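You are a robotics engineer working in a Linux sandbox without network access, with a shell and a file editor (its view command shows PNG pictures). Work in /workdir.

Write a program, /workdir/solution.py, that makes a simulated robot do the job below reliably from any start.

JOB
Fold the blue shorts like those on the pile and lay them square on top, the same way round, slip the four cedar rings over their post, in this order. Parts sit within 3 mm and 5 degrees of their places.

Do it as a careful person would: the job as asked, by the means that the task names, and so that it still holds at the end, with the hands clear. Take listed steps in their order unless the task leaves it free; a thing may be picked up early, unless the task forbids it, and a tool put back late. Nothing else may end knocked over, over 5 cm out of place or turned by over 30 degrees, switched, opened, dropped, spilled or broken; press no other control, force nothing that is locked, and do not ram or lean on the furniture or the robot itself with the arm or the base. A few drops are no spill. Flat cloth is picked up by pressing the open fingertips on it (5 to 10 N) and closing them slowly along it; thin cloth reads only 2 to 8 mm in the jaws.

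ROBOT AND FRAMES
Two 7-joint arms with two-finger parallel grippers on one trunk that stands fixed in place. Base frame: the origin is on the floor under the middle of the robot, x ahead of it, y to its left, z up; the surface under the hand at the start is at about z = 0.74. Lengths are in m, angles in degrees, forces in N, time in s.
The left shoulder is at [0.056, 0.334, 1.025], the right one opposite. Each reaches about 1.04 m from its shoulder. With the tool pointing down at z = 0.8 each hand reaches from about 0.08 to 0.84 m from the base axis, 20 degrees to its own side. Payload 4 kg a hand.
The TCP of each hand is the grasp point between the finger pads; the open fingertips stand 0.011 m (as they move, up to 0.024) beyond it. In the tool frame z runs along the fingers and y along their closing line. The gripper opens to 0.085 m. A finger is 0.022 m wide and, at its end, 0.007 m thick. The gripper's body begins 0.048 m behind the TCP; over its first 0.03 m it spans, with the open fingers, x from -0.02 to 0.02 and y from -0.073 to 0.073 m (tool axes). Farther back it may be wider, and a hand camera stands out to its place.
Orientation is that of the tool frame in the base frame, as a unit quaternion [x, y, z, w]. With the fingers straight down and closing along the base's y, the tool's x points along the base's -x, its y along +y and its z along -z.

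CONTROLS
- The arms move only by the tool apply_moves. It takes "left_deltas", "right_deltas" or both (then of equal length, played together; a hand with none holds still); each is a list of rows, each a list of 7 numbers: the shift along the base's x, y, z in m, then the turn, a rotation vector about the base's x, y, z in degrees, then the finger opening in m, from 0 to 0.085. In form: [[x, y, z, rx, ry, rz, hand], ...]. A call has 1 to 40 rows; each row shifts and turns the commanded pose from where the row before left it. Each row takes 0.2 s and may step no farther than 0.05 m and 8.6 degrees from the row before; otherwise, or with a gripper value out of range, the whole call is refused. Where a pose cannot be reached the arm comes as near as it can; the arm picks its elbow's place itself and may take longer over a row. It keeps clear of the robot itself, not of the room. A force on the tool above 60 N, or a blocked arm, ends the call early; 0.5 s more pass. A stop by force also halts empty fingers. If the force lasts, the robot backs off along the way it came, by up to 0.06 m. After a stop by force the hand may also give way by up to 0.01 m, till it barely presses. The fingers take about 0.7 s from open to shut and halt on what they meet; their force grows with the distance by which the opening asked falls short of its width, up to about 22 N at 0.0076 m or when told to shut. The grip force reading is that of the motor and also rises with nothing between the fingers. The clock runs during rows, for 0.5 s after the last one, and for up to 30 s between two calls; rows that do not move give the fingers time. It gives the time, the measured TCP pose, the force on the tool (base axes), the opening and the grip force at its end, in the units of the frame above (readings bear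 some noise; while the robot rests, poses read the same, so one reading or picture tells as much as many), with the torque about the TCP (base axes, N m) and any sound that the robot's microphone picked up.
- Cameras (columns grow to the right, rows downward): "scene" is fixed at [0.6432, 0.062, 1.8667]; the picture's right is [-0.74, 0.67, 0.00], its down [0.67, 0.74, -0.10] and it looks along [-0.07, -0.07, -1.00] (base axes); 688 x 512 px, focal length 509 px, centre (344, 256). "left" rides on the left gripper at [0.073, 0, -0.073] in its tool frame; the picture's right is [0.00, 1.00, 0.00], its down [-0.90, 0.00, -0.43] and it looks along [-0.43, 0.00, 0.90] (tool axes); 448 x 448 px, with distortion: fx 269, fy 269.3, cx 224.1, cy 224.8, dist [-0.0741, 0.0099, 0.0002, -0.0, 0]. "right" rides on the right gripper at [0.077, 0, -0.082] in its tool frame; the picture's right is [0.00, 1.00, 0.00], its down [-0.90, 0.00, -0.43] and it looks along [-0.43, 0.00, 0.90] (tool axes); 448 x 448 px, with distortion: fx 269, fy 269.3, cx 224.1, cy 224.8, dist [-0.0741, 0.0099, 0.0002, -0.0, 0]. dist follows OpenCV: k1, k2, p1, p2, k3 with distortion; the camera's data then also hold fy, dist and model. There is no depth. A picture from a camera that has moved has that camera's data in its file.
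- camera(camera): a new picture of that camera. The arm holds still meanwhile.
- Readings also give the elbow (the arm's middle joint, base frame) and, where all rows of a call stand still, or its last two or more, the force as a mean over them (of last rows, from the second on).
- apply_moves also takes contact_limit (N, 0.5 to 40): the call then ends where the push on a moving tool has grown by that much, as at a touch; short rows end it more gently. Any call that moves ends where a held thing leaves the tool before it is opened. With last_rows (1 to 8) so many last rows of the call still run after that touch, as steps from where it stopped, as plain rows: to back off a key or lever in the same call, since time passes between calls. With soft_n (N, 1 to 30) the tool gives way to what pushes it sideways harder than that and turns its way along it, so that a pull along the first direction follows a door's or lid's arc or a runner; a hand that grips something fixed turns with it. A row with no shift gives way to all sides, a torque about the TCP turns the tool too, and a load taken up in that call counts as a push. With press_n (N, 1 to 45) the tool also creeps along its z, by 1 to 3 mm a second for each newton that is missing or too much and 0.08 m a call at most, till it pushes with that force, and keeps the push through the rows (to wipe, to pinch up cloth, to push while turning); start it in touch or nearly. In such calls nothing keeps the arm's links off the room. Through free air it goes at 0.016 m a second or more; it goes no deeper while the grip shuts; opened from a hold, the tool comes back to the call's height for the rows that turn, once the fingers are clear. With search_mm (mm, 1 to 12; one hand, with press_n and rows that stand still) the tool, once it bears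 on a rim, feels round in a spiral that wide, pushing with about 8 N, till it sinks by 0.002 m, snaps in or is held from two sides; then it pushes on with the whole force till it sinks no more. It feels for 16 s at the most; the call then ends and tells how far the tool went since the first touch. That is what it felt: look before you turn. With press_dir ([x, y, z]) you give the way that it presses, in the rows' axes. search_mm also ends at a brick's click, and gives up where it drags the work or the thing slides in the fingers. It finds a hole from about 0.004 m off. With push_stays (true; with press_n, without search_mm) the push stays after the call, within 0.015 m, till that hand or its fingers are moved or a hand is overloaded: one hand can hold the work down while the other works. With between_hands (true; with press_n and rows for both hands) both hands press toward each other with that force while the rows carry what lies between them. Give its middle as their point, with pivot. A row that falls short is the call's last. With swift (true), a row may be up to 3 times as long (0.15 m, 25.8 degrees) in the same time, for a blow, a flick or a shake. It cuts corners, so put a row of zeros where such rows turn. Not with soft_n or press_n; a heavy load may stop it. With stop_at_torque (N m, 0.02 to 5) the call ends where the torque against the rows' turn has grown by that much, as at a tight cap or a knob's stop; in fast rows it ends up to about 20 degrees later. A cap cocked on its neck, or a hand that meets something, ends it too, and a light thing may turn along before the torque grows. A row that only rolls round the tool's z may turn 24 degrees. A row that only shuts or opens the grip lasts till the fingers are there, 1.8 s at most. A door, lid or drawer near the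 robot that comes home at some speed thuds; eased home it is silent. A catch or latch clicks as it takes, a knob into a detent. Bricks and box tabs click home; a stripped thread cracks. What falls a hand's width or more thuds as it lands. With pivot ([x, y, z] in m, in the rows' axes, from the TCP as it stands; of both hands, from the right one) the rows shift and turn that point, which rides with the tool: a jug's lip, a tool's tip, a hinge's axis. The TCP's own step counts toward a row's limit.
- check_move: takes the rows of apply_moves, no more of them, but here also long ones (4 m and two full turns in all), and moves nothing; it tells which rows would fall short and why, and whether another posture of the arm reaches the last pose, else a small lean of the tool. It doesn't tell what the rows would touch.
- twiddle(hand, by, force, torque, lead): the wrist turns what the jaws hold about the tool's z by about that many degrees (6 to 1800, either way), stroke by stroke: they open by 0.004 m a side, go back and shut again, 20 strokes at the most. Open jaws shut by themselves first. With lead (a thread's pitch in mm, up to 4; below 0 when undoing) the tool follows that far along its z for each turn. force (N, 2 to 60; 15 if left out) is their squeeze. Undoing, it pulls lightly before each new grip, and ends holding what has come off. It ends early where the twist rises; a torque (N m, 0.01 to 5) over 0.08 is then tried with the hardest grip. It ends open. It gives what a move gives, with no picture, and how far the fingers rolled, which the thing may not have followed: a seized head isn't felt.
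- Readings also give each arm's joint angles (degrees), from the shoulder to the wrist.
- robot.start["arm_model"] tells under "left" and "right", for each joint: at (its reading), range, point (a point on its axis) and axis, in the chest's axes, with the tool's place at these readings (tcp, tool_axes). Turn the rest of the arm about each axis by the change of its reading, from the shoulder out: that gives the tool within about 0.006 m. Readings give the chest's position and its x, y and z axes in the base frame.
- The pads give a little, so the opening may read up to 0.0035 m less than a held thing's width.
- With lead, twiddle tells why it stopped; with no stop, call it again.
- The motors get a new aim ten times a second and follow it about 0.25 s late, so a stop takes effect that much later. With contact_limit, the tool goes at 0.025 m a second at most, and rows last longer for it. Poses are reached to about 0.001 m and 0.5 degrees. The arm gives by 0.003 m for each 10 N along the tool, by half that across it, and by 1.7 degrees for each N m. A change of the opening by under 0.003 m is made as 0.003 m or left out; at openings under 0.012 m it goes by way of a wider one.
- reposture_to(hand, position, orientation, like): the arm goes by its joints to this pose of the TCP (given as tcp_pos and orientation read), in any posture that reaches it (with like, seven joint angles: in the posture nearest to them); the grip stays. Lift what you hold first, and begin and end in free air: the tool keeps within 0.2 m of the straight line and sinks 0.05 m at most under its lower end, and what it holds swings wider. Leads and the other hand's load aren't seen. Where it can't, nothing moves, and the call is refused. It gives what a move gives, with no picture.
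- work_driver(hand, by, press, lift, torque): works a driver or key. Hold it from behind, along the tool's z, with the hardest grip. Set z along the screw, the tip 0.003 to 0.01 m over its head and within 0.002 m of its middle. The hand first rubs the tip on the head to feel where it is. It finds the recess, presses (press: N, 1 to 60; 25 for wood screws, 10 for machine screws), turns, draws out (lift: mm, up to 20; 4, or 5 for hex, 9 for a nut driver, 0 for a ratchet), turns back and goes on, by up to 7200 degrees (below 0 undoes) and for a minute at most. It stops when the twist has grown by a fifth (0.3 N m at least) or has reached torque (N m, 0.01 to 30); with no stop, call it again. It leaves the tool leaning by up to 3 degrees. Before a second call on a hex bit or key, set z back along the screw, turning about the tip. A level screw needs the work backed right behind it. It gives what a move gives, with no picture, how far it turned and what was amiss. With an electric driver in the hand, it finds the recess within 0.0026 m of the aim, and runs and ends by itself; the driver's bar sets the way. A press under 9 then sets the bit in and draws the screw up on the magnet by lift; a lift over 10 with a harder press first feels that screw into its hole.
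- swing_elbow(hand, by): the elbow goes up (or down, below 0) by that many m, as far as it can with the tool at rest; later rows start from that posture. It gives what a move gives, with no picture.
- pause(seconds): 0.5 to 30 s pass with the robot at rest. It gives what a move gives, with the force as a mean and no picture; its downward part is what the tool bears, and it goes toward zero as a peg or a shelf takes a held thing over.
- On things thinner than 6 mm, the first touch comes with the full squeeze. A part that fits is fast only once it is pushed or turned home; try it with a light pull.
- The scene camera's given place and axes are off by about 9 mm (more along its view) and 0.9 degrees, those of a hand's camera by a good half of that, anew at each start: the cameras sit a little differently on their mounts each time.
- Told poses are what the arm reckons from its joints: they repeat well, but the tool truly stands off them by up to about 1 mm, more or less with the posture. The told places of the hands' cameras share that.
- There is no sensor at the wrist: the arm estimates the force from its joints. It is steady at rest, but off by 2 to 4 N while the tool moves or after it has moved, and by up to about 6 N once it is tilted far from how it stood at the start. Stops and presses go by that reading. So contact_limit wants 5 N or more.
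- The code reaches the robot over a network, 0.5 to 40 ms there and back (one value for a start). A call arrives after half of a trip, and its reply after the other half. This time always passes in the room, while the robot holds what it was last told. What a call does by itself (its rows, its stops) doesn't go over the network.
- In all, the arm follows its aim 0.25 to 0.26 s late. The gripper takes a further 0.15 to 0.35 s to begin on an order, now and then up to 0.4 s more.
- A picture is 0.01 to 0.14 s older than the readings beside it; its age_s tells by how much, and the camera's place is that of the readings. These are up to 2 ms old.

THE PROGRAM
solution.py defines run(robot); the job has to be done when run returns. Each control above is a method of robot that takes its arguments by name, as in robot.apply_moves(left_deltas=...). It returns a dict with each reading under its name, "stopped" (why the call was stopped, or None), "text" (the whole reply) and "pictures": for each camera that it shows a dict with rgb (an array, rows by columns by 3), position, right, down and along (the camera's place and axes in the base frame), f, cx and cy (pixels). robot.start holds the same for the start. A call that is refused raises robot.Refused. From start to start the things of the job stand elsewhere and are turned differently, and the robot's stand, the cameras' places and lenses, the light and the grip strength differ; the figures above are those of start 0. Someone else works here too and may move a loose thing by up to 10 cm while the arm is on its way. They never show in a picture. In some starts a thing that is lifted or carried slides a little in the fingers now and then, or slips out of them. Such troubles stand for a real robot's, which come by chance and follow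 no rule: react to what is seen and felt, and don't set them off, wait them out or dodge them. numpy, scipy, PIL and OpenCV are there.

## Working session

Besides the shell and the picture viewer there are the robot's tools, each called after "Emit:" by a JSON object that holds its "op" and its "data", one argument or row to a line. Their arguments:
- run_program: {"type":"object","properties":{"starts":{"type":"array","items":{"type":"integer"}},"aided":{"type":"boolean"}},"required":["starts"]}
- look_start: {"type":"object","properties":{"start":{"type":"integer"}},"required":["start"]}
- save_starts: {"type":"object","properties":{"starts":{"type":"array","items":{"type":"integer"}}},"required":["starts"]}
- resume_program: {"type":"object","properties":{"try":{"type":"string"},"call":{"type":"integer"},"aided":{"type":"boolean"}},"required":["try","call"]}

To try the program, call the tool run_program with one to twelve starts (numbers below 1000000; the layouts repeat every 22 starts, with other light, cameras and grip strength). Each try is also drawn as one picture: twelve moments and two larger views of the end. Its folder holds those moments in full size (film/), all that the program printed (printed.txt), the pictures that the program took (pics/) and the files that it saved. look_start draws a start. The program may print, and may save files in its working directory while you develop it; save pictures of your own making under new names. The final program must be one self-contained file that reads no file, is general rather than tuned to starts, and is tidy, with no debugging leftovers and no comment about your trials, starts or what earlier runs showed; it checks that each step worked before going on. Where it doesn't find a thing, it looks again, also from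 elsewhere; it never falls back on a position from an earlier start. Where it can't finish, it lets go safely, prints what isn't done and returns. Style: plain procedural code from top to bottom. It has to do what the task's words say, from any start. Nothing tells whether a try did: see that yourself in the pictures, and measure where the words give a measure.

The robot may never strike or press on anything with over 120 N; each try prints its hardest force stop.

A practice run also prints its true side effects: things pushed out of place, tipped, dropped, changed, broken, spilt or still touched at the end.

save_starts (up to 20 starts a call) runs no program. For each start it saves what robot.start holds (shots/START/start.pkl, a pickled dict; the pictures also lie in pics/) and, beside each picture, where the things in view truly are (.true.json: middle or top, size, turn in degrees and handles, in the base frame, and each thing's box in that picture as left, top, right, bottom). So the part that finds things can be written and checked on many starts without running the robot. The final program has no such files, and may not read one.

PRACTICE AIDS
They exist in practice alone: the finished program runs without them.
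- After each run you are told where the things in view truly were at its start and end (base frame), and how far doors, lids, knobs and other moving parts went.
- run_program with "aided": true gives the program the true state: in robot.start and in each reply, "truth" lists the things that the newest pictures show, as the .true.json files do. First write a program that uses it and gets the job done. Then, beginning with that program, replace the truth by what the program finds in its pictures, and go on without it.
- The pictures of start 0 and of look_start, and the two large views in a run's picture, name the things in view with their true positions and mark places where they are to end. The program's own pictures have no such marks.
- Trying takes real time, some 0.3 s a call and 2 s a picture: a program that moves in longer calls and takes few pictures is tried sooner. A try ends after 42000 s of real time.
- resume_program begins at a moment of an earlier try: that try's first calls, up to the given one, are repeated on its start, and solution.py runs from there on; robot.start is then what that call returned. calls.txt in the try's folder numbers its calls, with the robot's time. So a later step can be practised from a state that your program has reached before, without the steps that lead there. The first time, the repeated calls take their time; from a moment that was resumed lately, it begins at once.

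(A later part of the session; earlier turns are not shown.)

```bash
cd /workdir && cat src/p.py src/c.py
```

```text
# ---------------------------------------------------------------- pictures

def photo(hand):
    now["looked"] = hand
    return dict(now["robot"].camera(camera=hand)["pictures"][hand], camera=hand, gap=gap(hand))


def glance(hand, target, height, roll=0, above=15):
    """A picture of a point from as nearly overhead as the arm can, with the point so far above the picture's middle."""
    toward = way(outward(hand, target))
    for slant in np.radians(np.arange(0, 66, 3)):
        eye = target + height * (UP - np.tan(slant) * toward)
        rotation = turn(target - eye, -roll) * frame(target - eye, toward) * turn([0, 1, 0], 25.6 - above)
        p = eye - rotation.apply([0.075, 0, -0.078])
        if slack(hand, p, rotation) > 0.005:
            break
    rise(hand)
    rest(other(hand))
    travel(hand, p, rotation)
    rest(other(hand))
    return photo(hand)


def mounted(picture, mount=None):
    """The camera's true place and axes (rows: right, down, along), given its mounting error."""
    mount = now["mount"][picture["camera"]] if mount is None else mount
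    axes = np.array([picture["right"], picture["down"], picture["along"]])
    return picture["position"] + mount[:3] @ axes, Rotation.from_rotvec(mount[3:]).as_matrix() @ axes


def colours(picture, points, fingers=True):
    """The picture's colours at a grid of points in the room, and where it shows them."""
    eye, axes = mounted(picture)
    ray = (points - eye) @ axes.T
    seen = ray[..., 2] > 0.55 * np.linalg.norm(ray, axis=-1)
    x, y = (np.where(seen, ray[..., k] / np.maximum(ray[..., 2], 1e-6), 0) for k in (0, 1))
    k1, k2, p1, p2, k3 = picture.get("dist", np.zeros(5))
    r = x * x + y * y
    gain = 1 + k1 * r + k2 * r ** 2 + k3 * r ** 3
    column = picture["cx"] + picture["f"] * (x * gain + 2 * p1 * x * y + p2 * (r + 2 * x * x))
    row = picture["cy"] + picture.get("fy", picture["f"]) * (y * gain + p1 * (r + 2 * y * y) + 2 * p2 * x * y)
    height, width = picture["rgb"].shape[:2]
    seen &= (column > 2) & (column < width - 2) & (row > 2) & (row < height - 2)
    if fingers and picture["camera"] in HANDS:
        between = abs(column - picture["cx"]) < 52
        seen &= row < (np.where(between, 355, 245) if picture["gap"] > 0.08 else 215)
    rgb = cv2.remap(np.asarray(picture["rgb"], np.float32), (column - 0.5).astype(np.float32),
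                    (row - 0.5).astype(np.float32), cv2.INTER_CUBIC)
    return np.maximum(rgb, 0), seen


def grid(centre, half, cell):
    """A level square of points; rows run along x and columns along y."""
    steps = np.arange(-half, half, cell)
    return centre + np.stack(np.broadcast_arrays(steps[:, None], steps[None, :], 0.0), -1)


def tint(rgb, weights):
    return rgb @ np.float32(weights) / (rgb.sum(-1) + 20)


def blue(rgb):
    return tint(cv2.GaussianBlur(rgb, (0, 0), 0.7), [-1, 0, 1]) > 0.075


def disk(radius, cell):
    size = 2 * int(round(radius / cell)) + 1
    return cv2.getStructuringElement(cv2.MORPH_ELLIPSE, (size, size))


def opened(mask, radius, cell):
    return cv2.morphologyEx(mask.astype(np.uint8), cv2.MORPH_OPEN, disk(radius, cell)) > 0


def closed(mask, radius, cell):
    return cv2.morphologyEx(mask.astype(np.uint8), cv2.MORPH_CLOSE, disk(radius, cell)) > 0


def blobs(mask, least):
    """The connected parts of a mask with at least so many cells, the largest first."""
    count, labels, stats, _ = cv2.connectedComponentsWithStats(mask.astype(np.uint8))
    return [labels == k for k in sorted(range(1, count), key=lambda k: -stats[k, 4]) if stats[k, 4] >= least]


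# ---------------------------------------------------------------- seeing rings and post

def round_edge(picture, rough, radius, fingers=True):
    """Fit the outline of a level wooden disk, as thick as a ring, near a rough centre. None if it does not fit."""
    eye, _ = mounted(picture)
    rays = way(np.arange(0, 360, 6))
    centre, grown = np.array(rough, float), 0.0
    for width in (0.009, 0.004):
        slant = at(centre - eye) / (eye[2] - centre[2]) * RING_THICKNESS / 2
        offsets = np.linspace(-width, width, 41)
        reach = radius + grown + abs(rays @ slant)
        rgb, seen = colours(picture, centre + (reach[:, None] + offsets)[..., None] * rays[:, None], fingers)
        warm = cv2.GaussianBlur(rgb @ np.float32([2, -1, -1]), (9, 1), 0)
        drop = warm[:, :-4] - warm[:, 4:]
        good = seen.all(1) & (drop.max(1) > 0.3 * np.median(drop.max(1)))
        if good.sum() < 36:
            return None
        found, design = offsets[2:-2][drop.argmax(1)][good], np.c_[rays[good, :2], np.ones(good.sum())]
        fit = least_squares(lambda v: design @ v - found, np.zeros(3), loss="cauchy", f_scale=0.0005)
        centre += at(fit.x)
        grown += fit.x[2]
    return centre if np.median(abs(fit.fun)) < 0.0012 and abs(grown) < 0.2 * radius else None


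def wooden_things(picture, centre, half):
    """The loose rings and the posts that a picture shows on the table around a point."""
    points = grid(at(centre, TABLE + RING_THICKNESS / 2), half, CELL)
    rgb, seen = colours(picture, points)
    seen &= off_table(points, -0.01) == 0
    if not seen.any():
        return {"ring": [], "post": []}
    rgb = cv2.GaussianBlur(rgb, (0, 0), 1)
    warm, red = tint(rgb, [1, 0, -1]), tint(rgb, [1, -2, 1])
    wood = seen & (warm > np.percentile(warm[seen], 70) + 0.07) & (warm > 0.08)
    posts = [round_edge(picture, points[blob].mean(0), POST_RADIUS)
             for blob in blobs(opened(closed(wood, 0.006, CELL), 0.03, CELL), 1)]
    rings = [round_edge(picture, points[blob].mean(0), RING_RADIUS)
             for blob in blobs(opened(closed(wood & (red > 0.08), 0.012, CELL), 0.012, CELL), 1)]
    posts = [p for p in posts if p is not None]
    return {"ring": [r for r in rings if r is not None and all(span(r, p) > 0.058 for p in posts)], "post": posts}


def groups(points, within):
    """Indices of the points that lie together, the largest group first."""
    found = []
    for k, p in enumerate(points):
        near = [g for g in found if span(p, np.mean([points[j] for j in g], 0)) < within]
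        near[0].append(k) if near else found.append([k])
    return sorted(found, key=len, reverse=True)


def calibrate(hand, target):
    """Look at a ring in several ways, and find the mounting error with which all sightings fall on one spot."""
    sightings = []
    for height, roll, above in ((0.42, -40, -10), (0.26, -75, 10), (0.26, 0, 30), (0.26, 0, -12), (0.26, 75, 10), (0.42, 40, 25)):
        picture = glance(hand, target, height, roll, above)
        eye, axes = mounted(picture)
        for found in wooden_things(picture, target, 0.3).values():
            sightings += [(picture, axes @ (p - eye)) for p in found]

    def spots(mount):
        rays = [(eye, ray @ axes) for picture, ray in sightings for eye, axes in [mounted(picture, mount)]]
        return np.array([eye + ray * (TABLE + RING_THICKNESS / 2 - eye[2]) / ray[2] for eye, ray in rays])

    def misses(mount):
        points = spots(mount)[:, :2]
        apart = [(points[g] - np.average(points[g], 0, weights[g] ** 2)) * weights[g, None] for g in same]
        return np.concatenate([np.concatenate(apart).ravel(), mount / [0.005, 0.005, 0.015, 0.008, 0.008, 0.008]])

    weights = np.array([1 / (0.0002 + 0.002 * ray @ ray) for _, ray in sightings])
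    same = [g for g in groups(spots(now["mount"][hand]), 0.035) if len(g) > 1]
    if not same or len(same[0]) < 4:
        return False
    rough = least_squares(misses, np.zeros(6), loss="soft_l1", x_scale=0.005).x
    now["mount"][hand] = least_squares(misses, rough, loss="cauchy", f_scale=2, x_scale=0.005).x
    return True


# ---------------------------------------------------------------- seeing the cloth

def sample(view, name, points):
    cells = np.atleast_2d((points[..., :2] - view["points"][0, 0, :2]) / CELL).astype(np.float32)
    return cv2.remap(view[name].astype(np.float32), cells[..., 1], cells[..., 0], cv2.INTER_LINEAR,
                     borderMode=cv2.BORDER_REPLICATE).reshape(points.shape[:-1])


def evenly(points, step):
    """Evenly spaced points round a closed line."""
    points = np.vstack([points, points[:1]])
    run = np.r_[0, np.cumsum(np.linalg.norm(np.diff(points, axis=0), axis=1))]
    return np.stack([np.interp(np.arange(0, run[-1], step), run, column) for column in points.T], 1)


def read_cloth(points, rgb, part):
    """What later steps want to know of a piece of cloth; its edge runs anticlockwise."""
    contour = max(cv2.findContours(part.astype(np.uint8), cv2.RETR_EXTERNAL, cv2.CHAIN_APPROX_NONE)[0], key=len)
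    mask = cv2.fillPoly(np.zeros(part.shape, np.uint8), [contour], 1)
    edge = gaussian_filter1d(points[contour[:, 0, 1], contour[:, 0, 0]], 1, axis=0, mode="wrap")
    edge = edge if np.cross(edge, np.roll(edge, -1, 0))[:, 2].sum() > 0 else edge[::-1]
    distance = cv2.distanceTransform(1 - mask, cv2.DIST_L2, 5) - cv2.distanceTransform(mask, cv2.DIST_L2, 5)
    return dict(points=points, rgb=rgb, mask=mask, edge=evenly(edge, CELL), middle=points[mask > 0].mean(0),
                area=mask.sum() * CELL ** 2, distance=cv2.GaussianBlur(distance, (0, 0), 1) * CELL,
                shade=np.log(cv2.GaussianBlur(rgb.sum(-1), (0, 0), 0.5) + 20))


def look(centre, height=0.55, thickness=0.005, pile=False):
    """The cloth near a point, pieced together from as many pictures as it needs. The pile is left out unless asked for."""
    points = grid(at(centre, TABLE + thickness), 0.6, CELL)
    rgb, known, cloth = np.zeros(points.shape, np.float32), np.zeros(points.shape[:2], bool), np.zeros(points.shape[:2], bool)
    target = centre
    for attempt in range(5):
        picture = glance(nearest(target), at(target, TABLE), height)
        colour, seen = colours(picture, points)
        fresh = seen & ~known
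        found = blue(colour) & blue(colours(picture, at(points, TABLE + 0.002))[0]) & (off_table(points, -0.03) == 0)
        if not pile:
            eye, _ = mounted(picture)
            behind = points + (eye - points) * (PILE_HEIGHT - thickness) / (eye[2] - TABLE - thickness)
            found &= (on_pile(points, 0.012) == 0) & (on_pile(behind, 0.012) == 0)
        rgb[fresh], cloth[fresh], known = colour[fresh], found[fresh], known | seen
        parts = blobs(opened(cloth, 0.004, CELL), 0.008 / CELL ** 2)
        if not parts:
            return None
        part = min(parts, key=lambda part: span(points[part], centre).min()) if pile else parts[0]
        unseen = blobs((cv2.dilate(part.astype(np.uint8), disk(0.006, CELL)) > 0) & ~known, 20)
        if not unseen:
            break
        target = points[unseen[0]].mean(0)
    return read_cloth(points, rgb, part)


def placed(shape, origin, ahead):
    shape = np.asarray(shape)
    return origin + shape[..., :1] * ahead - shape[..., 1:] * leftward(ahead)


def fit_shape(view, shape, headings):
    """Where an outline fits the cloth best: its origin, its direction, and how far the two edges lie apart at most."""
    rim = evenly(shape, 0.004)

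    def misfit(pose):
        return np.hypot(sample(view, "distance", placed(rim, at(pose), way(pose[2]))), 0.003).sum()

    fits = []
    for angle in headings:
        pose = at(view["middle"] - placed(rim, 0, way(angle)).mean(0), angle)
        simplex = pose + np.vstack([np.zeros(3), np.diag([0.015, 0.015, 8])])
        fits.append(minimize(misfit, pose, method="Nelder-Mead", options=dict(initial_simplex=simplex, xatol=0.02, fatol=1e-4)))
    pose = min(fits, key=lambda fit: fit.fun).x
    origin, ahead = at(pose, TABLE), way(pose[2])
    apart = span(view["edge"][::3, None], placed(rim, origin, ahead))
    return origin, ahead, max(apart.min(0).max(), apart.min(1).max())


def bends(edge, reach):
    """How sharply the edge turns at each point: above zero at corners, below in notches."""
    n = int(reach / CELL)
    before, after = edge - np.roll(edge, n, 0), np.roll(edge, -n, 0) - edge
    return np.degrees(np.arctan2(np.cross(before, after)[:, 2], dot(before, after)))


def inwards(edge):
    return unit(leftward(np.roll(edge, -12, 0) - np.roll(edge, 12, 0)))


def leave(view, start, direction):
    """Where a line from a point on the cloth leaves it."""
    line = start + np.arange(0, 0.6, 0.001)[:, None] * direction
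    return line[np.argmax(sample(view, "distance", line) > 0)]


def stitching(view, points, across, width=0.005, depth=0.05):
    """How much each point looks like part of a thin dark line, with cloth equally bright on both sides."""
    middle = sample(view, "shade", points)
    a, b = (sample(view, "shade", points + side * width * across) for side in (1, -1))
    return np.clip((np.minimum(a, b) - middle - 0.1 * abs(a - b)) / depth, -0.3, 1) * (np.maximum(a, b) - middle < 0.38)


def best_path(gain):
    """The rows and columns of the smooth path down a table of gains that has the greatest sum, and that sum."""
    total, came = np.zeros(gain.shape), np.zeros(gain.shape, int)
    for k in range(1, len(gain)):
        options = [0 * total[k], np.roll(total[k - 1], 1) - 0.4, total[k - 1], np.roll(total[k - 1], -1) - 0.4]
        came[k], total[k] = np.argmax(options, 0), np.max(options, 0) + gain[k]
    path = [np.unravel_index(total.argmax(), total.shape)]
    while came[path[-1]]:
        path.append((path[-1][0] - 1, (path[-1][1] + came[path[-1]] - 2) % gain.shape[1]))
    return tuple(np.transpose(path[::-1])), total.max()


def find_band(view):
    """Points along the waistband's seam, with the band on their left: a faint line runs 24 mm out, and an edge 40 mm out."""
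    best, steps = (4, None), np.arange(-0.38, 0.38, CELL)
    for along in way(np.arange(0, 360, 15)):
        points = view["middle"] + steps[:, None, None] * along + steps[:, None] * leftward(along)
        inside, shade = sample(view, "distance", points) < -0.001, sample(view, "shade", points)
        seam, faint = (cv2.blur(stitching(view, points, leftward(along), *size) * inside, (1, 5)) for size in ((0.01, 0.08), (0.006, 0.03)))
        step = np.clip(abs(np.roll(shade, 2, 1) - np.roll(shade, -2, 1)) / 0.12 - 0.7, 0, 1)
        faint, edge, broken = (np.roll(cv2.dilate(cv2.blur(sign, (1, 5)), np.ones((1, wide))), -out, 1)
                               for sign, wide, out in ((faint, 3, 12), (step, 5, 20), (step, 5, 9)))
        gain = seam * (0.3 + 0.35 * edge + 0.35 * faint) + 0.15 * (edge + faint) - 0.4 * broken - 0.38
        path, total = best_path((gain - ~(inside & np.roll(inside, -14, 1)))[::2])
        best = max(best, (total, points[::2][path]), key=lambda found: found[0])
    return None if best[1] is None else gaussian_filter1d(best[1], 2, axis=0, mode="nearest")


def find_middle_seam(view, band, along):
    """Where the middle seam meets the band (an index) and its direction, or None."""
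    starts, options = np.stack([band, band + CELL * along], 1).reshape(-1, 1, 3), []
    for angle in np.arange(-111, -68, 1.5):
        down = way(heading(along) + angle).repeat(2, 0)[:, None]
        lines = starts + np.arange(0.012, 0.14, CELL)[:, None] * down
        beside = np.ptp([sample(view, "shade", lines + offset * leftward(down)) for offset in (-0.013, -0.007, 0.007, 0.013)], axis=0)
        scores = (stitching(view, lines, leftward(down), 0.006, 0.04) * np.clip(2.3 - beside / 0.08, 0, 1)).mean(1)
        options.append((scores.max(), scores.argmax() // 2, down[scores.argmax(), 0]))
    score, k, down = max(options, key=lambda option: option[0])
    return (k, down) if score > 0.38 else None


def find_waist(view):
    """The visible waistband, or None: its ends, each with its direction and length from the middle seam, and that seam.

    Where the middle seam is hidden, the lengths count from the middle of the visible part.
    """
    band = find_band(view)
    if band is None or len(band) < 20:
        return None
    along = unit(gaussian_filter1d(np.gradient(band, axis=0), 8, axis=0))
    run, ends = np.r_[0, np.cumsum(span(band[1:], band[:-1]))], []
    for k, inner, sense in ((0, 8, -1), (-1, -9, 1)):
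        direction, out = sense * along[inner], leftward(along[inner])
        beyond = (leave(view, band[inner] + 0.024 * out, direction) - band[k]) @ direction
        beyond = beyond if beyond < 0.075 else 0.012
        ends.append(dict(point=band[k] + beyond * direction + 0.021 * out, along=direction, run=run[k] + sense * beyond))
    seam = find_middle_seam(view, band, along)
    middle = run[seam[0]] if seam else (ends[0]["run"] + ends[1]["run"]) / 2
    for end in ends:
        end["length"] = abs(end["run"] - middle)
    return dict(ends=ends, seam=seam and (leave(view, band[seam[0]], -seam[1]), seam[1]),
                whole=all(0.44 * WAIST < end["length"] < 0.58 * WAIST for end in ends))


def find_corners(view, waist):
    """The corners of the outline: point, way inward, and how likely (-1 to 1) it is a sewn corner rather than a fold."""
    edge = view["edge"]
    sharp = gaussian_filter1d(bends(edge, 0.025), 2, mode="wrap")
    peaks = (sharp > 35) & (sharp >= np.max([np.roll(sharp, k) for k in range(-15, 16)], 0)) & (on_pile(edge, 0.03) == 0)
    smooth = gaussian_filter1d(edge, 3, axis=0, mode="wrap")
    inward = unit(leftward(np.roll(smooth, -5, 0) - np.roll(smooth, 5, 0)))[:, None]
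    line = stitching(view, smooth[:, None] + np.arange(0.013, 0.029, 0.001)[:, None] * inward, inward)
    hem = gaussian_filter1d(line, 8, axis=0, mode="wrap").max(1)
    found = []
    for k in np.flatnonzero(peaks) if peaks.sum() > 2 else range(0, len(edge), 60):
        sewn = np.clip((max(hem[k - 18], hem[(k + 18) % len(edge)]) - 0.1) / 0.2, 0, 1) * (sharp[k] > 50)
        for end in waist["ends"] if waist and waist["seam"] else []:
            if span(end["point"], edge[k]) < 0.05:
                sewn = 0.7 if end["length"] > 0.44 * WAIST else -1
        found.append((edge[k], inwards(edge)[k], sewn))
    return found


def find_legs(view, middle, down):
    """The inner corners of both hems, left and right of the middle seam, if the legs lie flat. Or None."""
    edge = view["edge"]
    along, across = (edge - middle) @ down, (edge - middle) @ leftward(down)
    crotch = np.argmin(along + 2 * abs(across) + (along < 0.2))
    if along[crotch] > LENGTH - 0.03 or abs(across[crotch]) > 0.07:
        return None
    found = []
    for side in (1, -1):
        run = (crotch + side * np.arange(130)) % len(edge)
        corner = run[np.argmax(along[run] - side * across[run])]
        hem = unit(edge[(corner + side * 50) % len(edge)] - edge[corner])
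        if not LENGTH - 0.05 < along[corner] < LENGTH + 0.03 or hem @ leftward(down) * side < 0.8:
            return None
        found.append(edge[corner])
    apart = found[0] - found[1]
    return found if apart @ leftward(down) < 0.14 and abs(apart @ down) < 0.035 else None
```

```bash
cd /workdir && cat src/s.py src/r.py src/d.py src/v1.py src/e10.py all.sh mk.sh
```

```text
# ---------------------------------------------------------------- the table and what is on it

def brightening(pictures, normal, offsets, along):
    """How strongly the pictures turn from dark to bright across a line, for each offset along its normal."""
    points = TABLE * UP + offsets[:, None, None] * normal + along[:, None] * leftward(normal)
    total = np.zeros(len(offsets))
    for picture in pictures:
        rgb, seen = colours(picture, points)
        shade = np.log(rgb.sum(-1) + 30)
        seen &= (rgb.max(-1) > 30) & ~blue(rgb)
        step = shade[4:] - shade[:-4]
        total[2:-2] += (np.sign(step) * np.clip(abs(step) - 0.15, 0, 0.5) * (seen[4:] & seen[:-4])).sum(1)
    return gaussian_filter1d(total, 1)


def find_table(first, later):
    """The middle of the table's front edge and the direction into the table. Its ends show only in later pictures."""
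    offsets, angles = np.arange(0.3, 0.65, 0.004), np.arange(-70, 70.1, 1.0)
    scores = np.array([brightening(first, way(a), offsets, np.arange(-0.7, 0.7, 0.02)) for a in angles])
    best = np.unravel_index(scores.argmax(), scores.shape)
    ahead, front = way(angles[best[0]]), offsets[best[1]]
    middles, depths = np.arange(-0.45, 0.45, 0.004), front + np.arange(0.02, TABLE_DEPTH, 0.02)
    right = brightening(first + later, leftward(ahead), middles - TABLE_LENGTH / 2, -depths)
    left = brightening(first + later, -leftward(ahead), -middles[::-1] - TABLE_LENGTH / 2, depths)[::-1]
    return at(front * ahead + bool(later) * middles[(left + right).argmax()] * leftward(ahead), TABLE), ahead


def on_table(depth, along):
    """The point so far into the table and so far to the left of its middle."""
    front, ahead = now["table"]
    return front + np.multiply.outer(depth, ahead) + np.multiply.outer(along, leftward(ahead))


def off_table(points, margin):
    """How far points lie outside the table top, shrunk by a margin."""
    front, ahead = now["table"]
    depth, along = dot(points - front, ahead), dot(points - front, leftward(ahead))
    return over(abs(depth - TABLE_DEPTH / 2), TABLE_DEPTH / 2 - margin) + over(abs(along), TABLE_LENGTH / 2 - margin)


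def on_pile(points, margin, pose=None):
    return depth_in(points, *(pose or now["pile"]), (-margin, FOLDED_LENGTH + margin), (-FOLDED_WIDTH - margin, margin))


def scan(depth=0.21, shift=0.0):
    """Pictures along the whole table."""
    pictures = []
    for along in (0.57, 0.19, -0.19, -0.57):
        target = on_table(depth, along + shift)
        hand = nearest(target)
        pictures.append(glance(hand, target, 0.52, np.clip(wrap(heading(now["table"][1]) - outward(hand, target)), -60, 60)))
    return pictures


def list_things(pictures):
    """The loose rings and the post in the pictures, each at the place given by the nearest of them."""
    things = []
    found = [wooden_things(picture, on_table(TABLE_DEPTH / 2, 0), 0.85) for picture in pictures]
    for kind in ("post", "ring"):
        seen = sorted(((span(p, picture["position"]), k, p) for k, picture in enumerate(pictures) for p in found[k][kind]),
                      key=lambda s: s[:2])
        for group in groups([s[2] for s in seen], 0.036):
            place = seen[group[0]][2]
            if all(span(place, t["place"]) > 0.07 for t in things if t["kind"] == "post"):
                things.append({"kind": kind, "place": place})
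    return things


def every(kind):
    return [thing for thing in now["things"] if thing["kind"] == kind]


def find_things(pictures):
    """Find the post and the rings that are not yet on it, looking again from elsewhere while some are missing."""
    for depth, shift in ((0.21, 0), (0.42, -0.1), (0.12, 0.15), (None, None)):
        now["things"] = list_things(pictures)
        if len(every("post")) == 1 and len(every("ring")) >= 4 - now["threaded"]:
            return True
        if depth:
            pictures += scan(depth, shift)
    return False


def find_blue(pictures):
    """The middles of the blue things on the table, the largest first."""
    points = grid(on_table(TABLE_DEPTH / 2, 0) + 0.015 * UP, 0.9, 0.006)
    votes = np.zeros(points.shape[:2])
    for picture in pictures:
        rgb, seen = colours(picture, points)
        votes += seen * np.where(blue(rgb), 1, -1.1)
    return [points[part].mean(0) for part in blobs(opened((votes > 0) & (off_table(points, 0) == 0), 0.03, 0.006), 300)]


def survey():
    """Find the table, the rings, the post, the pile and the shorts, and calibrate both hands' cameras."""
    pictures = [dict(picture, camera=name, gap=OPEN) for name, picture in now["robot"].start["pictures"].items()]
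    now.update(table=find_table(pictures, []), threaded=0)
    views = scan()
    now["table"] = find_table(pictures, views)
    if not find_things(views):
        return False
    for hand in HANDS[::-1]:
        rings = sorted(every("ring"), key=lambda ring: abs(span(ring["place"], shoulder(hand)) - 0.55))
        if not any(calibrate(hand, ring["place"]) for ring in rings):
            return False
    now["table"] = find_table(pictures, views)
    if not find_things(views):
        return False
    places = find_blue(views)[:2]
    if len(places) < 2:
        places = find_blue(scan(0.4, 0.1))[:2]
    views = [view for view in (look(place, 0.45, PILE_HEIGHT - 0.004, pile=True) for place in places) if view]
    if len(views) < 2:
        return False
    fits = [fit_shape(view, PILE, range(0, 360, 45)) for view in views]
    k = np.argmin([fit[2] for fit in fits])
    now.update(pile=fits[k][:2], shorts=views[1 - k]["edge"])
    return fits[k][2] < 0.03


# ---------------------------------------------------------------- moving rings and post

def stretch(hand, a, b):
    """How hard it is for a hand to carry a thing between two places without tipping it; over 0.1 it may not manage."""
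    a, b = span(a, shoulder(hand)), span(b, shoulder(hand))
    far = np.maximum(a, b)
    return 0.2 * over(far, 0.6) + 3 * (over(far, 0.92) + over(abs(a - b), 0.27) + over(0.35, np.minimum(a, b)))


def free_spot(thing, allowed):
    """The hand and the allowed spot that suit best for putting a thing aside."""
    spots = on_table(np.arange(0.07, 0.56, 0.02)[:, None], np.arange(-0.66, 0.67, 0.02)).reshape(-1, 3)
    free = allowed(spots) & (on_pile(spots, 0.07) == 0)
    for neighbour in now["things"]:
        if neighbour is not thing:
            free &= span(spots, neighbour["place"]) > (0.085 if neighbour["kind"] == thing["kind"] else 0.12)
    cost = 10 * ~free + 0.1 * span(spots, thing["place"]) + off_table(spots, 0.12)
    cost += 0.7 * np.minimum(*(stretch(hand, spots, now["home"]) for hand in HANDS))
    costs = np.array([cost + stretch(hand, spots, thing["place"]) for hand in HANDS])
    hand, k = np.unravel_index(costs.argmin(), costs.shape)
    return HANDS[hand], at(spots[k], thing["place"][2])


def leaning_out(hand, p, lean):
    return turn(way(outward(hand, p) - 90), lean) * upright(outward(hand, p))


def peek(place, rotation):
    """Where the tool, so turned, shows its camera a place just beyond the fingers."""
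    sight, camera = rotation.apply([[-0.1, 0, 1], [0.075, 0, -0.078]])
    return place - camera + sight * (TABLE + HOVER + camera[2] - place[2]) / sight[2]


def spot(picture, thing):
    """Where a picture shows a thing now, or None."""
    others = [t["place"] for t in every(thing["kind"]) if t is not thing]
    found = [p for p in wooden_things(picture, thing["place"], 0.25)[thing["kind"]] if all(span(p, o) > 0.025 for o in others)]
    return min(found, key=lambda p: span(p, thing["place"]), default=None)


def pick_up(hand, thing, goal):
    """Grip a ring or the post's pin, leaning enough to reach the goal as well."""
    ring = thing["kind"] == "ring"
    rest(other(hand))
    for twist in (0, 0, 0, 45, -45, 80):
        place = thing["place"]
        lean = max(lean_of(level(hand, at(p, TABLE + z), way(outward(hand, p) + 90))) for p in (place, goal) for z in (0.02, 0.12))
        rotation = level(hand, at(place, TABLE + 0.02), way(outward(hand, place) + 90 + ring * twist), lean)
        looking = reaching(hand, peek(place, rotation), rotation)
        travel(hand, peek(place, looking), looking)
        found = spot(photo(hand), thing)
        close = found is not None and span(found, place) < 0.025
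        found = spot(glance(hand, place, 0.45), thing) if found is None else found
        if found is None:
            return False
        thing["place"] = found
        if not close:
            continue
        width = 2 * RING_RADIUS if ring else 0.011
        grip = found - rotation.apply(UP) * (tip_length(width) - 0.010)
        grip[2] = TABLE + (0.002 if ring else 0.052) - tip_offset(rotation, width)[2]
        go(hand, at(grip, grip[2] + 0.07), rotation, 0.065)
        if (not ring or go(hand, grip + 0.02 * UP)) and go(hand, grip, contact_limit=10):
            go(hand, opening=max(width - 0.012, 0))
            if abs(gap(hand) - width) < 0.006:
                return True
            go(hand, opening=0.065)
        rise(hand)
    return False


def swing_to(hand, goal, rotation, height):
    """Carry a thing round the shoulder at a height of the TCP, turning only about the vertical."""
    start, first = position(hand), orientation(hand)
    swing = wrap(outward(hand, goal) - outward(hand, start))
    roll = wrap(yaw_of(rotation) - yaw_of(first))
    points = []
    for part in np.linspace(0, 1, 2 + int(abs(swing) / 15)):
        radius = (1 - part) * span(start, shoulder(hand)) + part * span(goal, shoulder(hand))
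        p = at(shoulder(hand) + radius * way(outward(hand, start) + part * swing), height)
        points.append((p, turn(UP, part * roll) * first))
    return move({hand: points + [(goal, rotation)]}) and gap(hand) > now["opening"][hand] + 0.005


def put_down(hand, thing, hold, goal):
    """Set a thing on the table; hold leads from the thing to the TCP. It is carried low unless something tall lies on the way."""
    roll = turn(UP, wrap(outward(hand, goal) - yaw_of(orientation(hand))))
    end = goal + roll.apply(hold)
    line = np.linspace(position(hand), end, 30)
    clear = 0.11 if thing["kind"] == "ring" else 0.055
    tall = np.vstack([now["shorts"], placed(evenly(PILE, 0.02), *now["pile"])] + [t["place"] for t in every("post") if t is not thing])
    lift = 0.11 if span(line[:, None], tall).min() < clear else 0.03
    done = swing_to(hand, end + 0.012 * UP, roll * orientation(hand), max(end[2] + lift, position(hand)[2]))
    if done:
        go(hand, end - 0.001 * UP, contact_limit=7)
        thing["place"] = goal
    go(hand, opening=0.065)
    rise(hand)
    return done


def shift(hand, thing, goal):
    """Move a thing across the table. If it is missed or lost, find everything again."""
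    if pick_up(hand, thing, goal):
        if thing["kind"] == "post" and not now["parked"]:
            now.update(home=thing["place"], parked=True)
        if put_down(hand, thing, position(hand) - thing["place"], goal):
            return True
    find_things([])
    return False


def in_the_way(points):
    """Whether points lie where the shorts will be spread, folded and carried."""
    front, ahead = now["table"]
    side = leftward(ahead) * np.sign((now["shorts"].mean(0) - now["pile"][0]) @ leftward(ahead))
    edge, along = dot(placed(PILE, *now["pile"]) - front, side).max(), dot(points - front, side)
    swept = sum(on_pile(points, 0.1, part_way(now["pile"], now["berth"], part)) for part in (0, 0.5, 1))
    return (along > edge - 0.18) & (along < min(edge + 0.82, TABLE_LENGTH / 2 - 0.25)) | (swept > 0)


def make_room():
    """Put the post and the rings aside."""
    now.update(home=every("post")[0]["place"], parked=False, berth=choose_berth())
    for attempt in range(12):
        crowd = [thing for thing in now["things"] if in_the_way(thing["place"])]
        if not crowd:
            return True
        hand, goal = free_spot(crowd[0], lambda spots: ~in_the_way(spots))
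        shift(hand, crowd[0], goal)
    return False


def return_post():
    """Put the post back where it stood."""
    for attempt in range(5):
        if not every("post"):
            return False
        post = every("post")[0]
        hand = min(HANDS, key=lambda hand: stretch(hand, post["place"], now["home"]))
        if not now["parked"] or span(post["place"], now["home"]) < 0.015:
            return True
        if shift(hand, post, now["home"]):
            found = spot(glance(hand, now["home"], 0.3), post)
            if found is None:
                find_things([])
            else:
                post["place"] = found
    return False


def thread(hand, ring, post):
    """Slip one ring over the post."""
    if not pick_up(hand, ring, post["place"]):
        return False
    hold = position(hand) - ring["place"]
    for attempt in range(5):
        roll = turn(UP, wrap(outward(hand, post["place"]) - yaw_of(orientation(hand))))
        rotation, hold = roll * orientation(hand), roll.apply(hold)
        if not swing_to(hand, peek(post["place"], rotation), rotation, TABLE + HOVER):
            rise(hand)
            return False
        picture = photo(hand)
        found, expected = spot(picture, post), post["place"]
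        if found is None:
            break
        post["place"] = found
        if span(found, expected) > 0.02:
            continue
        centre = round_edge(picture, position(hand) - hold, RING_RADIUS, fingers=False)
        hold = hold if centre is None else position(hand) - centre
        seat = TABLE + max((now["threaded"] + 1.7) * RING_THICKNESS, 0.04)
        if go(hand, at(found, TABLE + POST_HEIGHT + 0.016) + hold, rotation):
            go(hand, at(found, seat) + hold, contact_limit=7)
        if gap(hand) < 0.035:
            rise(hand)
            return False
        if (position(hand) - hold)[2] < TABLE + POST_HEIGHT - 0.006:
            go(hand, opening=0.065)
            rise(hand)
            now["things"] = [thing for thing in now["things"] if thing is not ring]
            travel(hand, peek(found, rotation), rotation)
            picture = photo(hand)
            after = spot(picture, post)
            done = after is not None and span(after, found) < 0.015 and spot(picture, {"kind": "ring", "place": found}) is None
            now["threaded"] += done
            return done
    put_down(hand, ring, hold, ring["place"])
    return False


def thread_rings():
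    """Slip all rings over the post; one that no hand can take there directly is first brought nearer."""
    for attempt in range(16):
        if not every("ring"):
            now["things"] = list_things(scan())
            now["threaded"] = min(now["threaded"], 4 - len(every("ring")))
        if not every("ring") or not every("post"):
            break
        post = every("post")[0]
        now["home"] = post["place"]
        ring = min(every("ring"), key=lambda ring: span(ring["place"], post["place"]))
        hand = min(HANDS, key=lambda hand: stretch(hand, ring["place"], post["place"]))
        if stretch(hand, ring["place"], post["place"]) > 0.1:
            hand, goal = free_spot(ring, lambda spots: np.minimum(*(stretch(h, spots, post["place"]) for h in HANDS)) < 0.07)
            shift(hand, ring, goal)
        elif not thread(hand, ring, post):
            now["threaded"] = 4 - len(every("ring")) if find_things([]) else now["threaded"]
    return now["threaded"] == 4


# ---------------------------------------------------------------- dev
import time, os, pickle, traceback
T0 = time.time()
def fmt(x):
    if isinstance(x, (np.ndarray, float, np.floating)): return np.round(np.asarray(x, float), 3).tolist()
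    if isinstance(x, (tuple, list)): return [fmt(y) for y in x]
    if isinstance(x, dict): return '<view>' if 'mask' in x else '<pic>' if 'rgb' in x else '<ways>' if 'left' in x and isinstance(x['left'], tuple) else {k: fmt(v) for k, v in x.items()}
    if isinstance(x, Rotation): return 'R'
    return x
def log(*a):
    with open("log.txt", "a") as f: print(*[fmt(x) for x in a], file=f)
def note(tag, *hands):
    r = now["reading"]
    extra = [l for l in r['text'].split('\n') if l and not l.startswith(('stops so far', 'left_', 'right_', 'chest', 'time_s')) and 'allow a turn' not in l]
    log(f"   {tag} t={r['time_s']} real={time.time()-T0:.0f}", *[f"{h[0]}:{np.round(r[h+'_tcp_pos'],3).tolist()} lean{lean_of(orientation(h)):.0f} F{r[h+'_force']} g{r[h+'_finger_gap']}" for h in hands], extra or '')
_move, _travel = move, travel
def move(ways, **k):
    ok = _move(ways, **k); note('move' if ok else 'MOVE!', *ways); return ok
def travel(hand, p, rotation):
    ok = _travel(hand, p, rotation)
    if not ok: note('TRAVEL!', hand); log('   wanted', p)
    return ok
def photo(hand, tag=""):
    r = now["robot"].camera(camera=hand); now["n"] = now.get("n", 0) + 1
    if not tag: now["looked"] = hand
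    p = dict(r["pictures"][hand], camera=hand, gap=gap(hand) if hand in HANDS else 0)
    for t in r.get("truth") or []:
        if t["name"] == "blue shorts": now["true"] = t
    pickle.dump(dict(pic=p, truth=r.get("truth"), mount=now["mount"][hand], t=now["reading"]["time_s"]), open(f"s{now['n']:03d}{tag}.pkl", "wb"))
    if tag: log("   PHOTO", now["n"], tag, hand)
    return p
_look = look
def look(*a, **k):
    v = _look(*a, **k); now["v"] = now.get("v", 0) + 1
    log("VIEW", now["v"], "pic", now["n"], v and v["area"], {k: now.get("true", {}).get(k) for k in ("own_corners", "neck", "top_z", "lies_open")})
    if v: np.savez_compressed(f"v{now['v']:02d}.npz", origin=v["points"][0, 0], rgb=np.clip(v["rgb"], 0, 255).astype(np.uint8), mask=v["mask"])
    return v
def traced(name, args=True, result=True):
    f = globals()[name]
    def g(*a, **k):
        if args: log(">", name, f"real={time.time()-T0:.0f}", *(a if args is True else args(*a)))
        r = f(*a, **k)
        if result: log("<", name, r if result is True else result(r))
        return r
    globals()[name] = g
for n in ("calibrate", "shift", "thread", "lay", "halve", "stack", "fold_across", "fetch", "take_up", "slide", "tauten", "make_room", "return_post", "thread_rings"): traced(n)
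for n in ("fit_shape", "find_legs", "find_table", "list_things", "grip", "spot", "fold_shorts", "find_waist"): traced(n, False)
traced("spread", lambda *a: (), False); traced("open_out", lambda *a: a[2:], False)
_survey = survey
def survey():
    ok = _survey(); log("SURVEY", ok, now["mount"], now.get("pile")); pickle.dump({k: now.get(k) for k in ("table", "pile", "mount", "things")}, open("world.pkl", "wb")); return ok
START = int(("x_start0" + os.getcwd()).split("start")[-1].split("_")[0].split("/")[0])
CAP = 1e9
_find_shorts = find_shorts
def find_shorts(*a):
    v = _find_shorts(*a)
    if time.time() - T0 > CAP + 1200 * (a[0] == 0.44): raise TimeoutError
    return v
_fold_shorts = fold_shorts
def fold_shorts():
    try: return _fold_shorts()
    except TimeoutError: log("TIME"); return False
    except Exception: log(traceback.format_exc()); print("EXC"); return False
_run = run
def run(robot):
    try: _run(robot)
    except Exception: log(traceback.format_exc()); print("EXC")
def watch(hand, points):
    """the idle hand looks at the work from its side"""
    target = at(np.mean(points, 0), TABLE + .12); best = (9, None)
    for a in range(10, 100, 10):
        for r in (.38, .45, .52, .6, .68):
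            for z in (.93, 1.0, 1.1):
                eye = at(shoulder(hand) + r * way(a * SIDE[hand]), z); R = frame(target - eye, UP) * turn([0, 1, 0], 15); p = eye - R.apply([.075, 0, -.078])
                line = np.vstack([np.linspace(q, shoulder(other(hand)), 8) for q in points]); arm = np.linspace(p, p - WRIST * R.apply(UP), 5)
                if slack(hand, p, R) > .01 and span(line[:, None], arm).min() > .3 and (arm - now["table"][0]).dot(now["table"][1]).max() < .55 and arm[:, 2].min() > .88: best = min(best, (span(eye, target), p, R), key=lambda b: b[0])
    if best[1] is not None: travel(hand, *best[1:]); return True
_grip, _carry, _rest = grip, carry, rest
def grip(ways):
    if now.get("watch") and len(ways) == 1:
        (hand,) = ways; rest(other(hand)); hover(hand, *ways[hand][0][0][:2])
        now["eye"] = watch(other(hand), [ways[hand][0][0][0], now["watch"][0]]) and other(hand)
    return _grip(ways)
def rest(hand):
    if now.get("eye") != hand: _rest(hand)
def carry(ways):
    ok = _carry(ways)
    if len(ways) == 1:
        photo("scene", "_carry")
        if now.get("eye"): photo(now["eye"], "_side")
    return ok
def watched(name, point):
    f = globals()[name]
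    def g(*a):
        now["watch"] = [point(*a)]; r = f(*a); now["watch"] = now["eye"] = None; return r
    globals()[name] = g
watched("stack", lambda *a: placed(PILE, *now["pile"]).mean(0)); watched("fold_across", lambda v, o, a: o + .5 * a - .09 * leftward(a))
CAP = 5700
VARIANTS = [(.04, 12, 10, 50), (.055, 10, 10, 50), (.04, 20, 45, 55), (.03, 15, 0, 40)]
def variant(): 
    global FOLD_BITE, FOLD_TILT, HANG_TILT, END_TILT
    now["variant"] = now.get("variant", {0:0,1:1,2:0,3:0,4:2,6:3,8:0,9:1,11:2,14:1,15:3,17:0}.get(START % 22, 0) - 1) + 1
    FOLD_BITE, FOLD_TILT, HANG_TILT, END_TILT = VARIANTS[now["variant"] % 4]; log("VARIANT", VARIANTS[now["variant"] % 4])
_stack = stack
def stack(*a):
    variant(); return _stack(*a)
def lies_neatly():
    c = placed(PILE, *now["pile"]).mean(0); look(c, .42, .04, pile=True); photo(now["looked"], "_end"); glance(nearest(c), c, .3, 60); photo("scene", "_end")
    log("TRUTH", now.get("true"))
    return time.time() - T0 > CAP - 2400
def thread_rings(): return False

import time, traceback
def fm(x): return np.round(np.asarray(x,float),3).tolist()
def truth(tag, hand):
    for cam in ("scene", hand):
        T = sorted([t for t in now["robot"].camera(camera=cam)["truth"] if t["name"] == "folded shorts"], key=lambda t: -t["centre"][2])
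        if len(T) == 2: break
    if len(T) == 2:
        c = np.array(T[0]["centre"]); h = T[0]["yaw"] + 90; first = now.setdefault("first", (c, h))
        A = way(first[1]); rel = np.array(T[1]["centre"]) - c
        print(tag, "top", fm([(c-first[0])@A, (c-first[0])@leftward(A)]), h-first[1], "bottom rel", fm([rel@way(h), rel@leftward(way(h))]), T[1]["yaw"]-T[0]["yaw"], "tilt", T[0]["tilt"], T[1]["tilt"], "F", now.get("F"))
        now["c"], now["h"] = c, h
    else: print(tag, "unseen")
def force(hand): now["F"] = (now["reading"][hand+"_force"], now["reading"]["stopped"], round(lean_of(orientation(hand))))
def drag(hand, newton, shift, roll):
    c, A = now["c"], way(now["h"]); z = TABLE + PILE_HEIGHT
    R = level(hand, at(c, z + .03), way(outward(hand, c) + 90)); p = at(c, z) - tip_offset(R, .08)
    travel(hand, p + .1*UP, reaching(hand, p + .1*UP, R)); go(hand, p + .015*UP, R, .08); go(hand, p - .006*UP, contact_limit=5)
    q = position(hand); print("   touch z", fm(q - p))
    n = 8; now["reading"] = now["robot"].apply_moves(**{hand+"_deltas": [[0,0,0,0,0,0,.08]]*3 + [[*map(float, shift*A/n), 0, 0, roll/n, .08]]*n}, press_n=newton, press_dir=[0,0,-1]); force(hand)
    rise(hand); rest(hand)
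def push(hand, D, half, length, opening, roll=0):
    c = now["c"]; start = at(c - (half + .035) * D, TABLE + .004)
    closing = leftward(D) if opening else way(outward(hand, start) + 90)
    R = level(hand, at(start + (length+.03) * D, TABLE + .05), closing, 15 if opening else 0); p = start - tip_offset(R, opening)
    travel(hand, p + .12*UP, reaching(hand, p + .12*UP, R)); go(hand, p + .06*UP, R, opening); go(hand, p)
    go(hand, p + (length + .025) * D, turn(UP, roll) * R, rows=10); force(hand)
    go(hand, position(hand) - .02 * D); rise(hand); rest(hand)
def run(robot):
    begin(robot)
    try:
        rest("left"); rest("right"); truth("start", "right"); hand = nearest(now["c"])
        drag(hand, 6, -.04, 0); truth("drag 6N -.04", hand)
        drag(hand, 18, -.04, 12); truth("drag 18N -.04 +12", hand)
        push(hand, way(now["h"]), .139, .06, 0.); truth("shut push +.06", hand)
        push(hand, way(now["h"]), .139, .04, .08, -10); truth("open push +.04 -10", hand)
        push(hand, way(now["h"] + 90), .158, .03, 0.); truth("shut push left .03", hand)
    except Exception: print(traceback.format_exc())
#!/bin/bash
cd /workdir; ./mk.sh src/m.py src/p.py src/c.py src/s.py src/r.py src/l.py src/f.py src/z.py "$@"
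#!/bin/bash
cat "$@" > /workdir/solution.py
```

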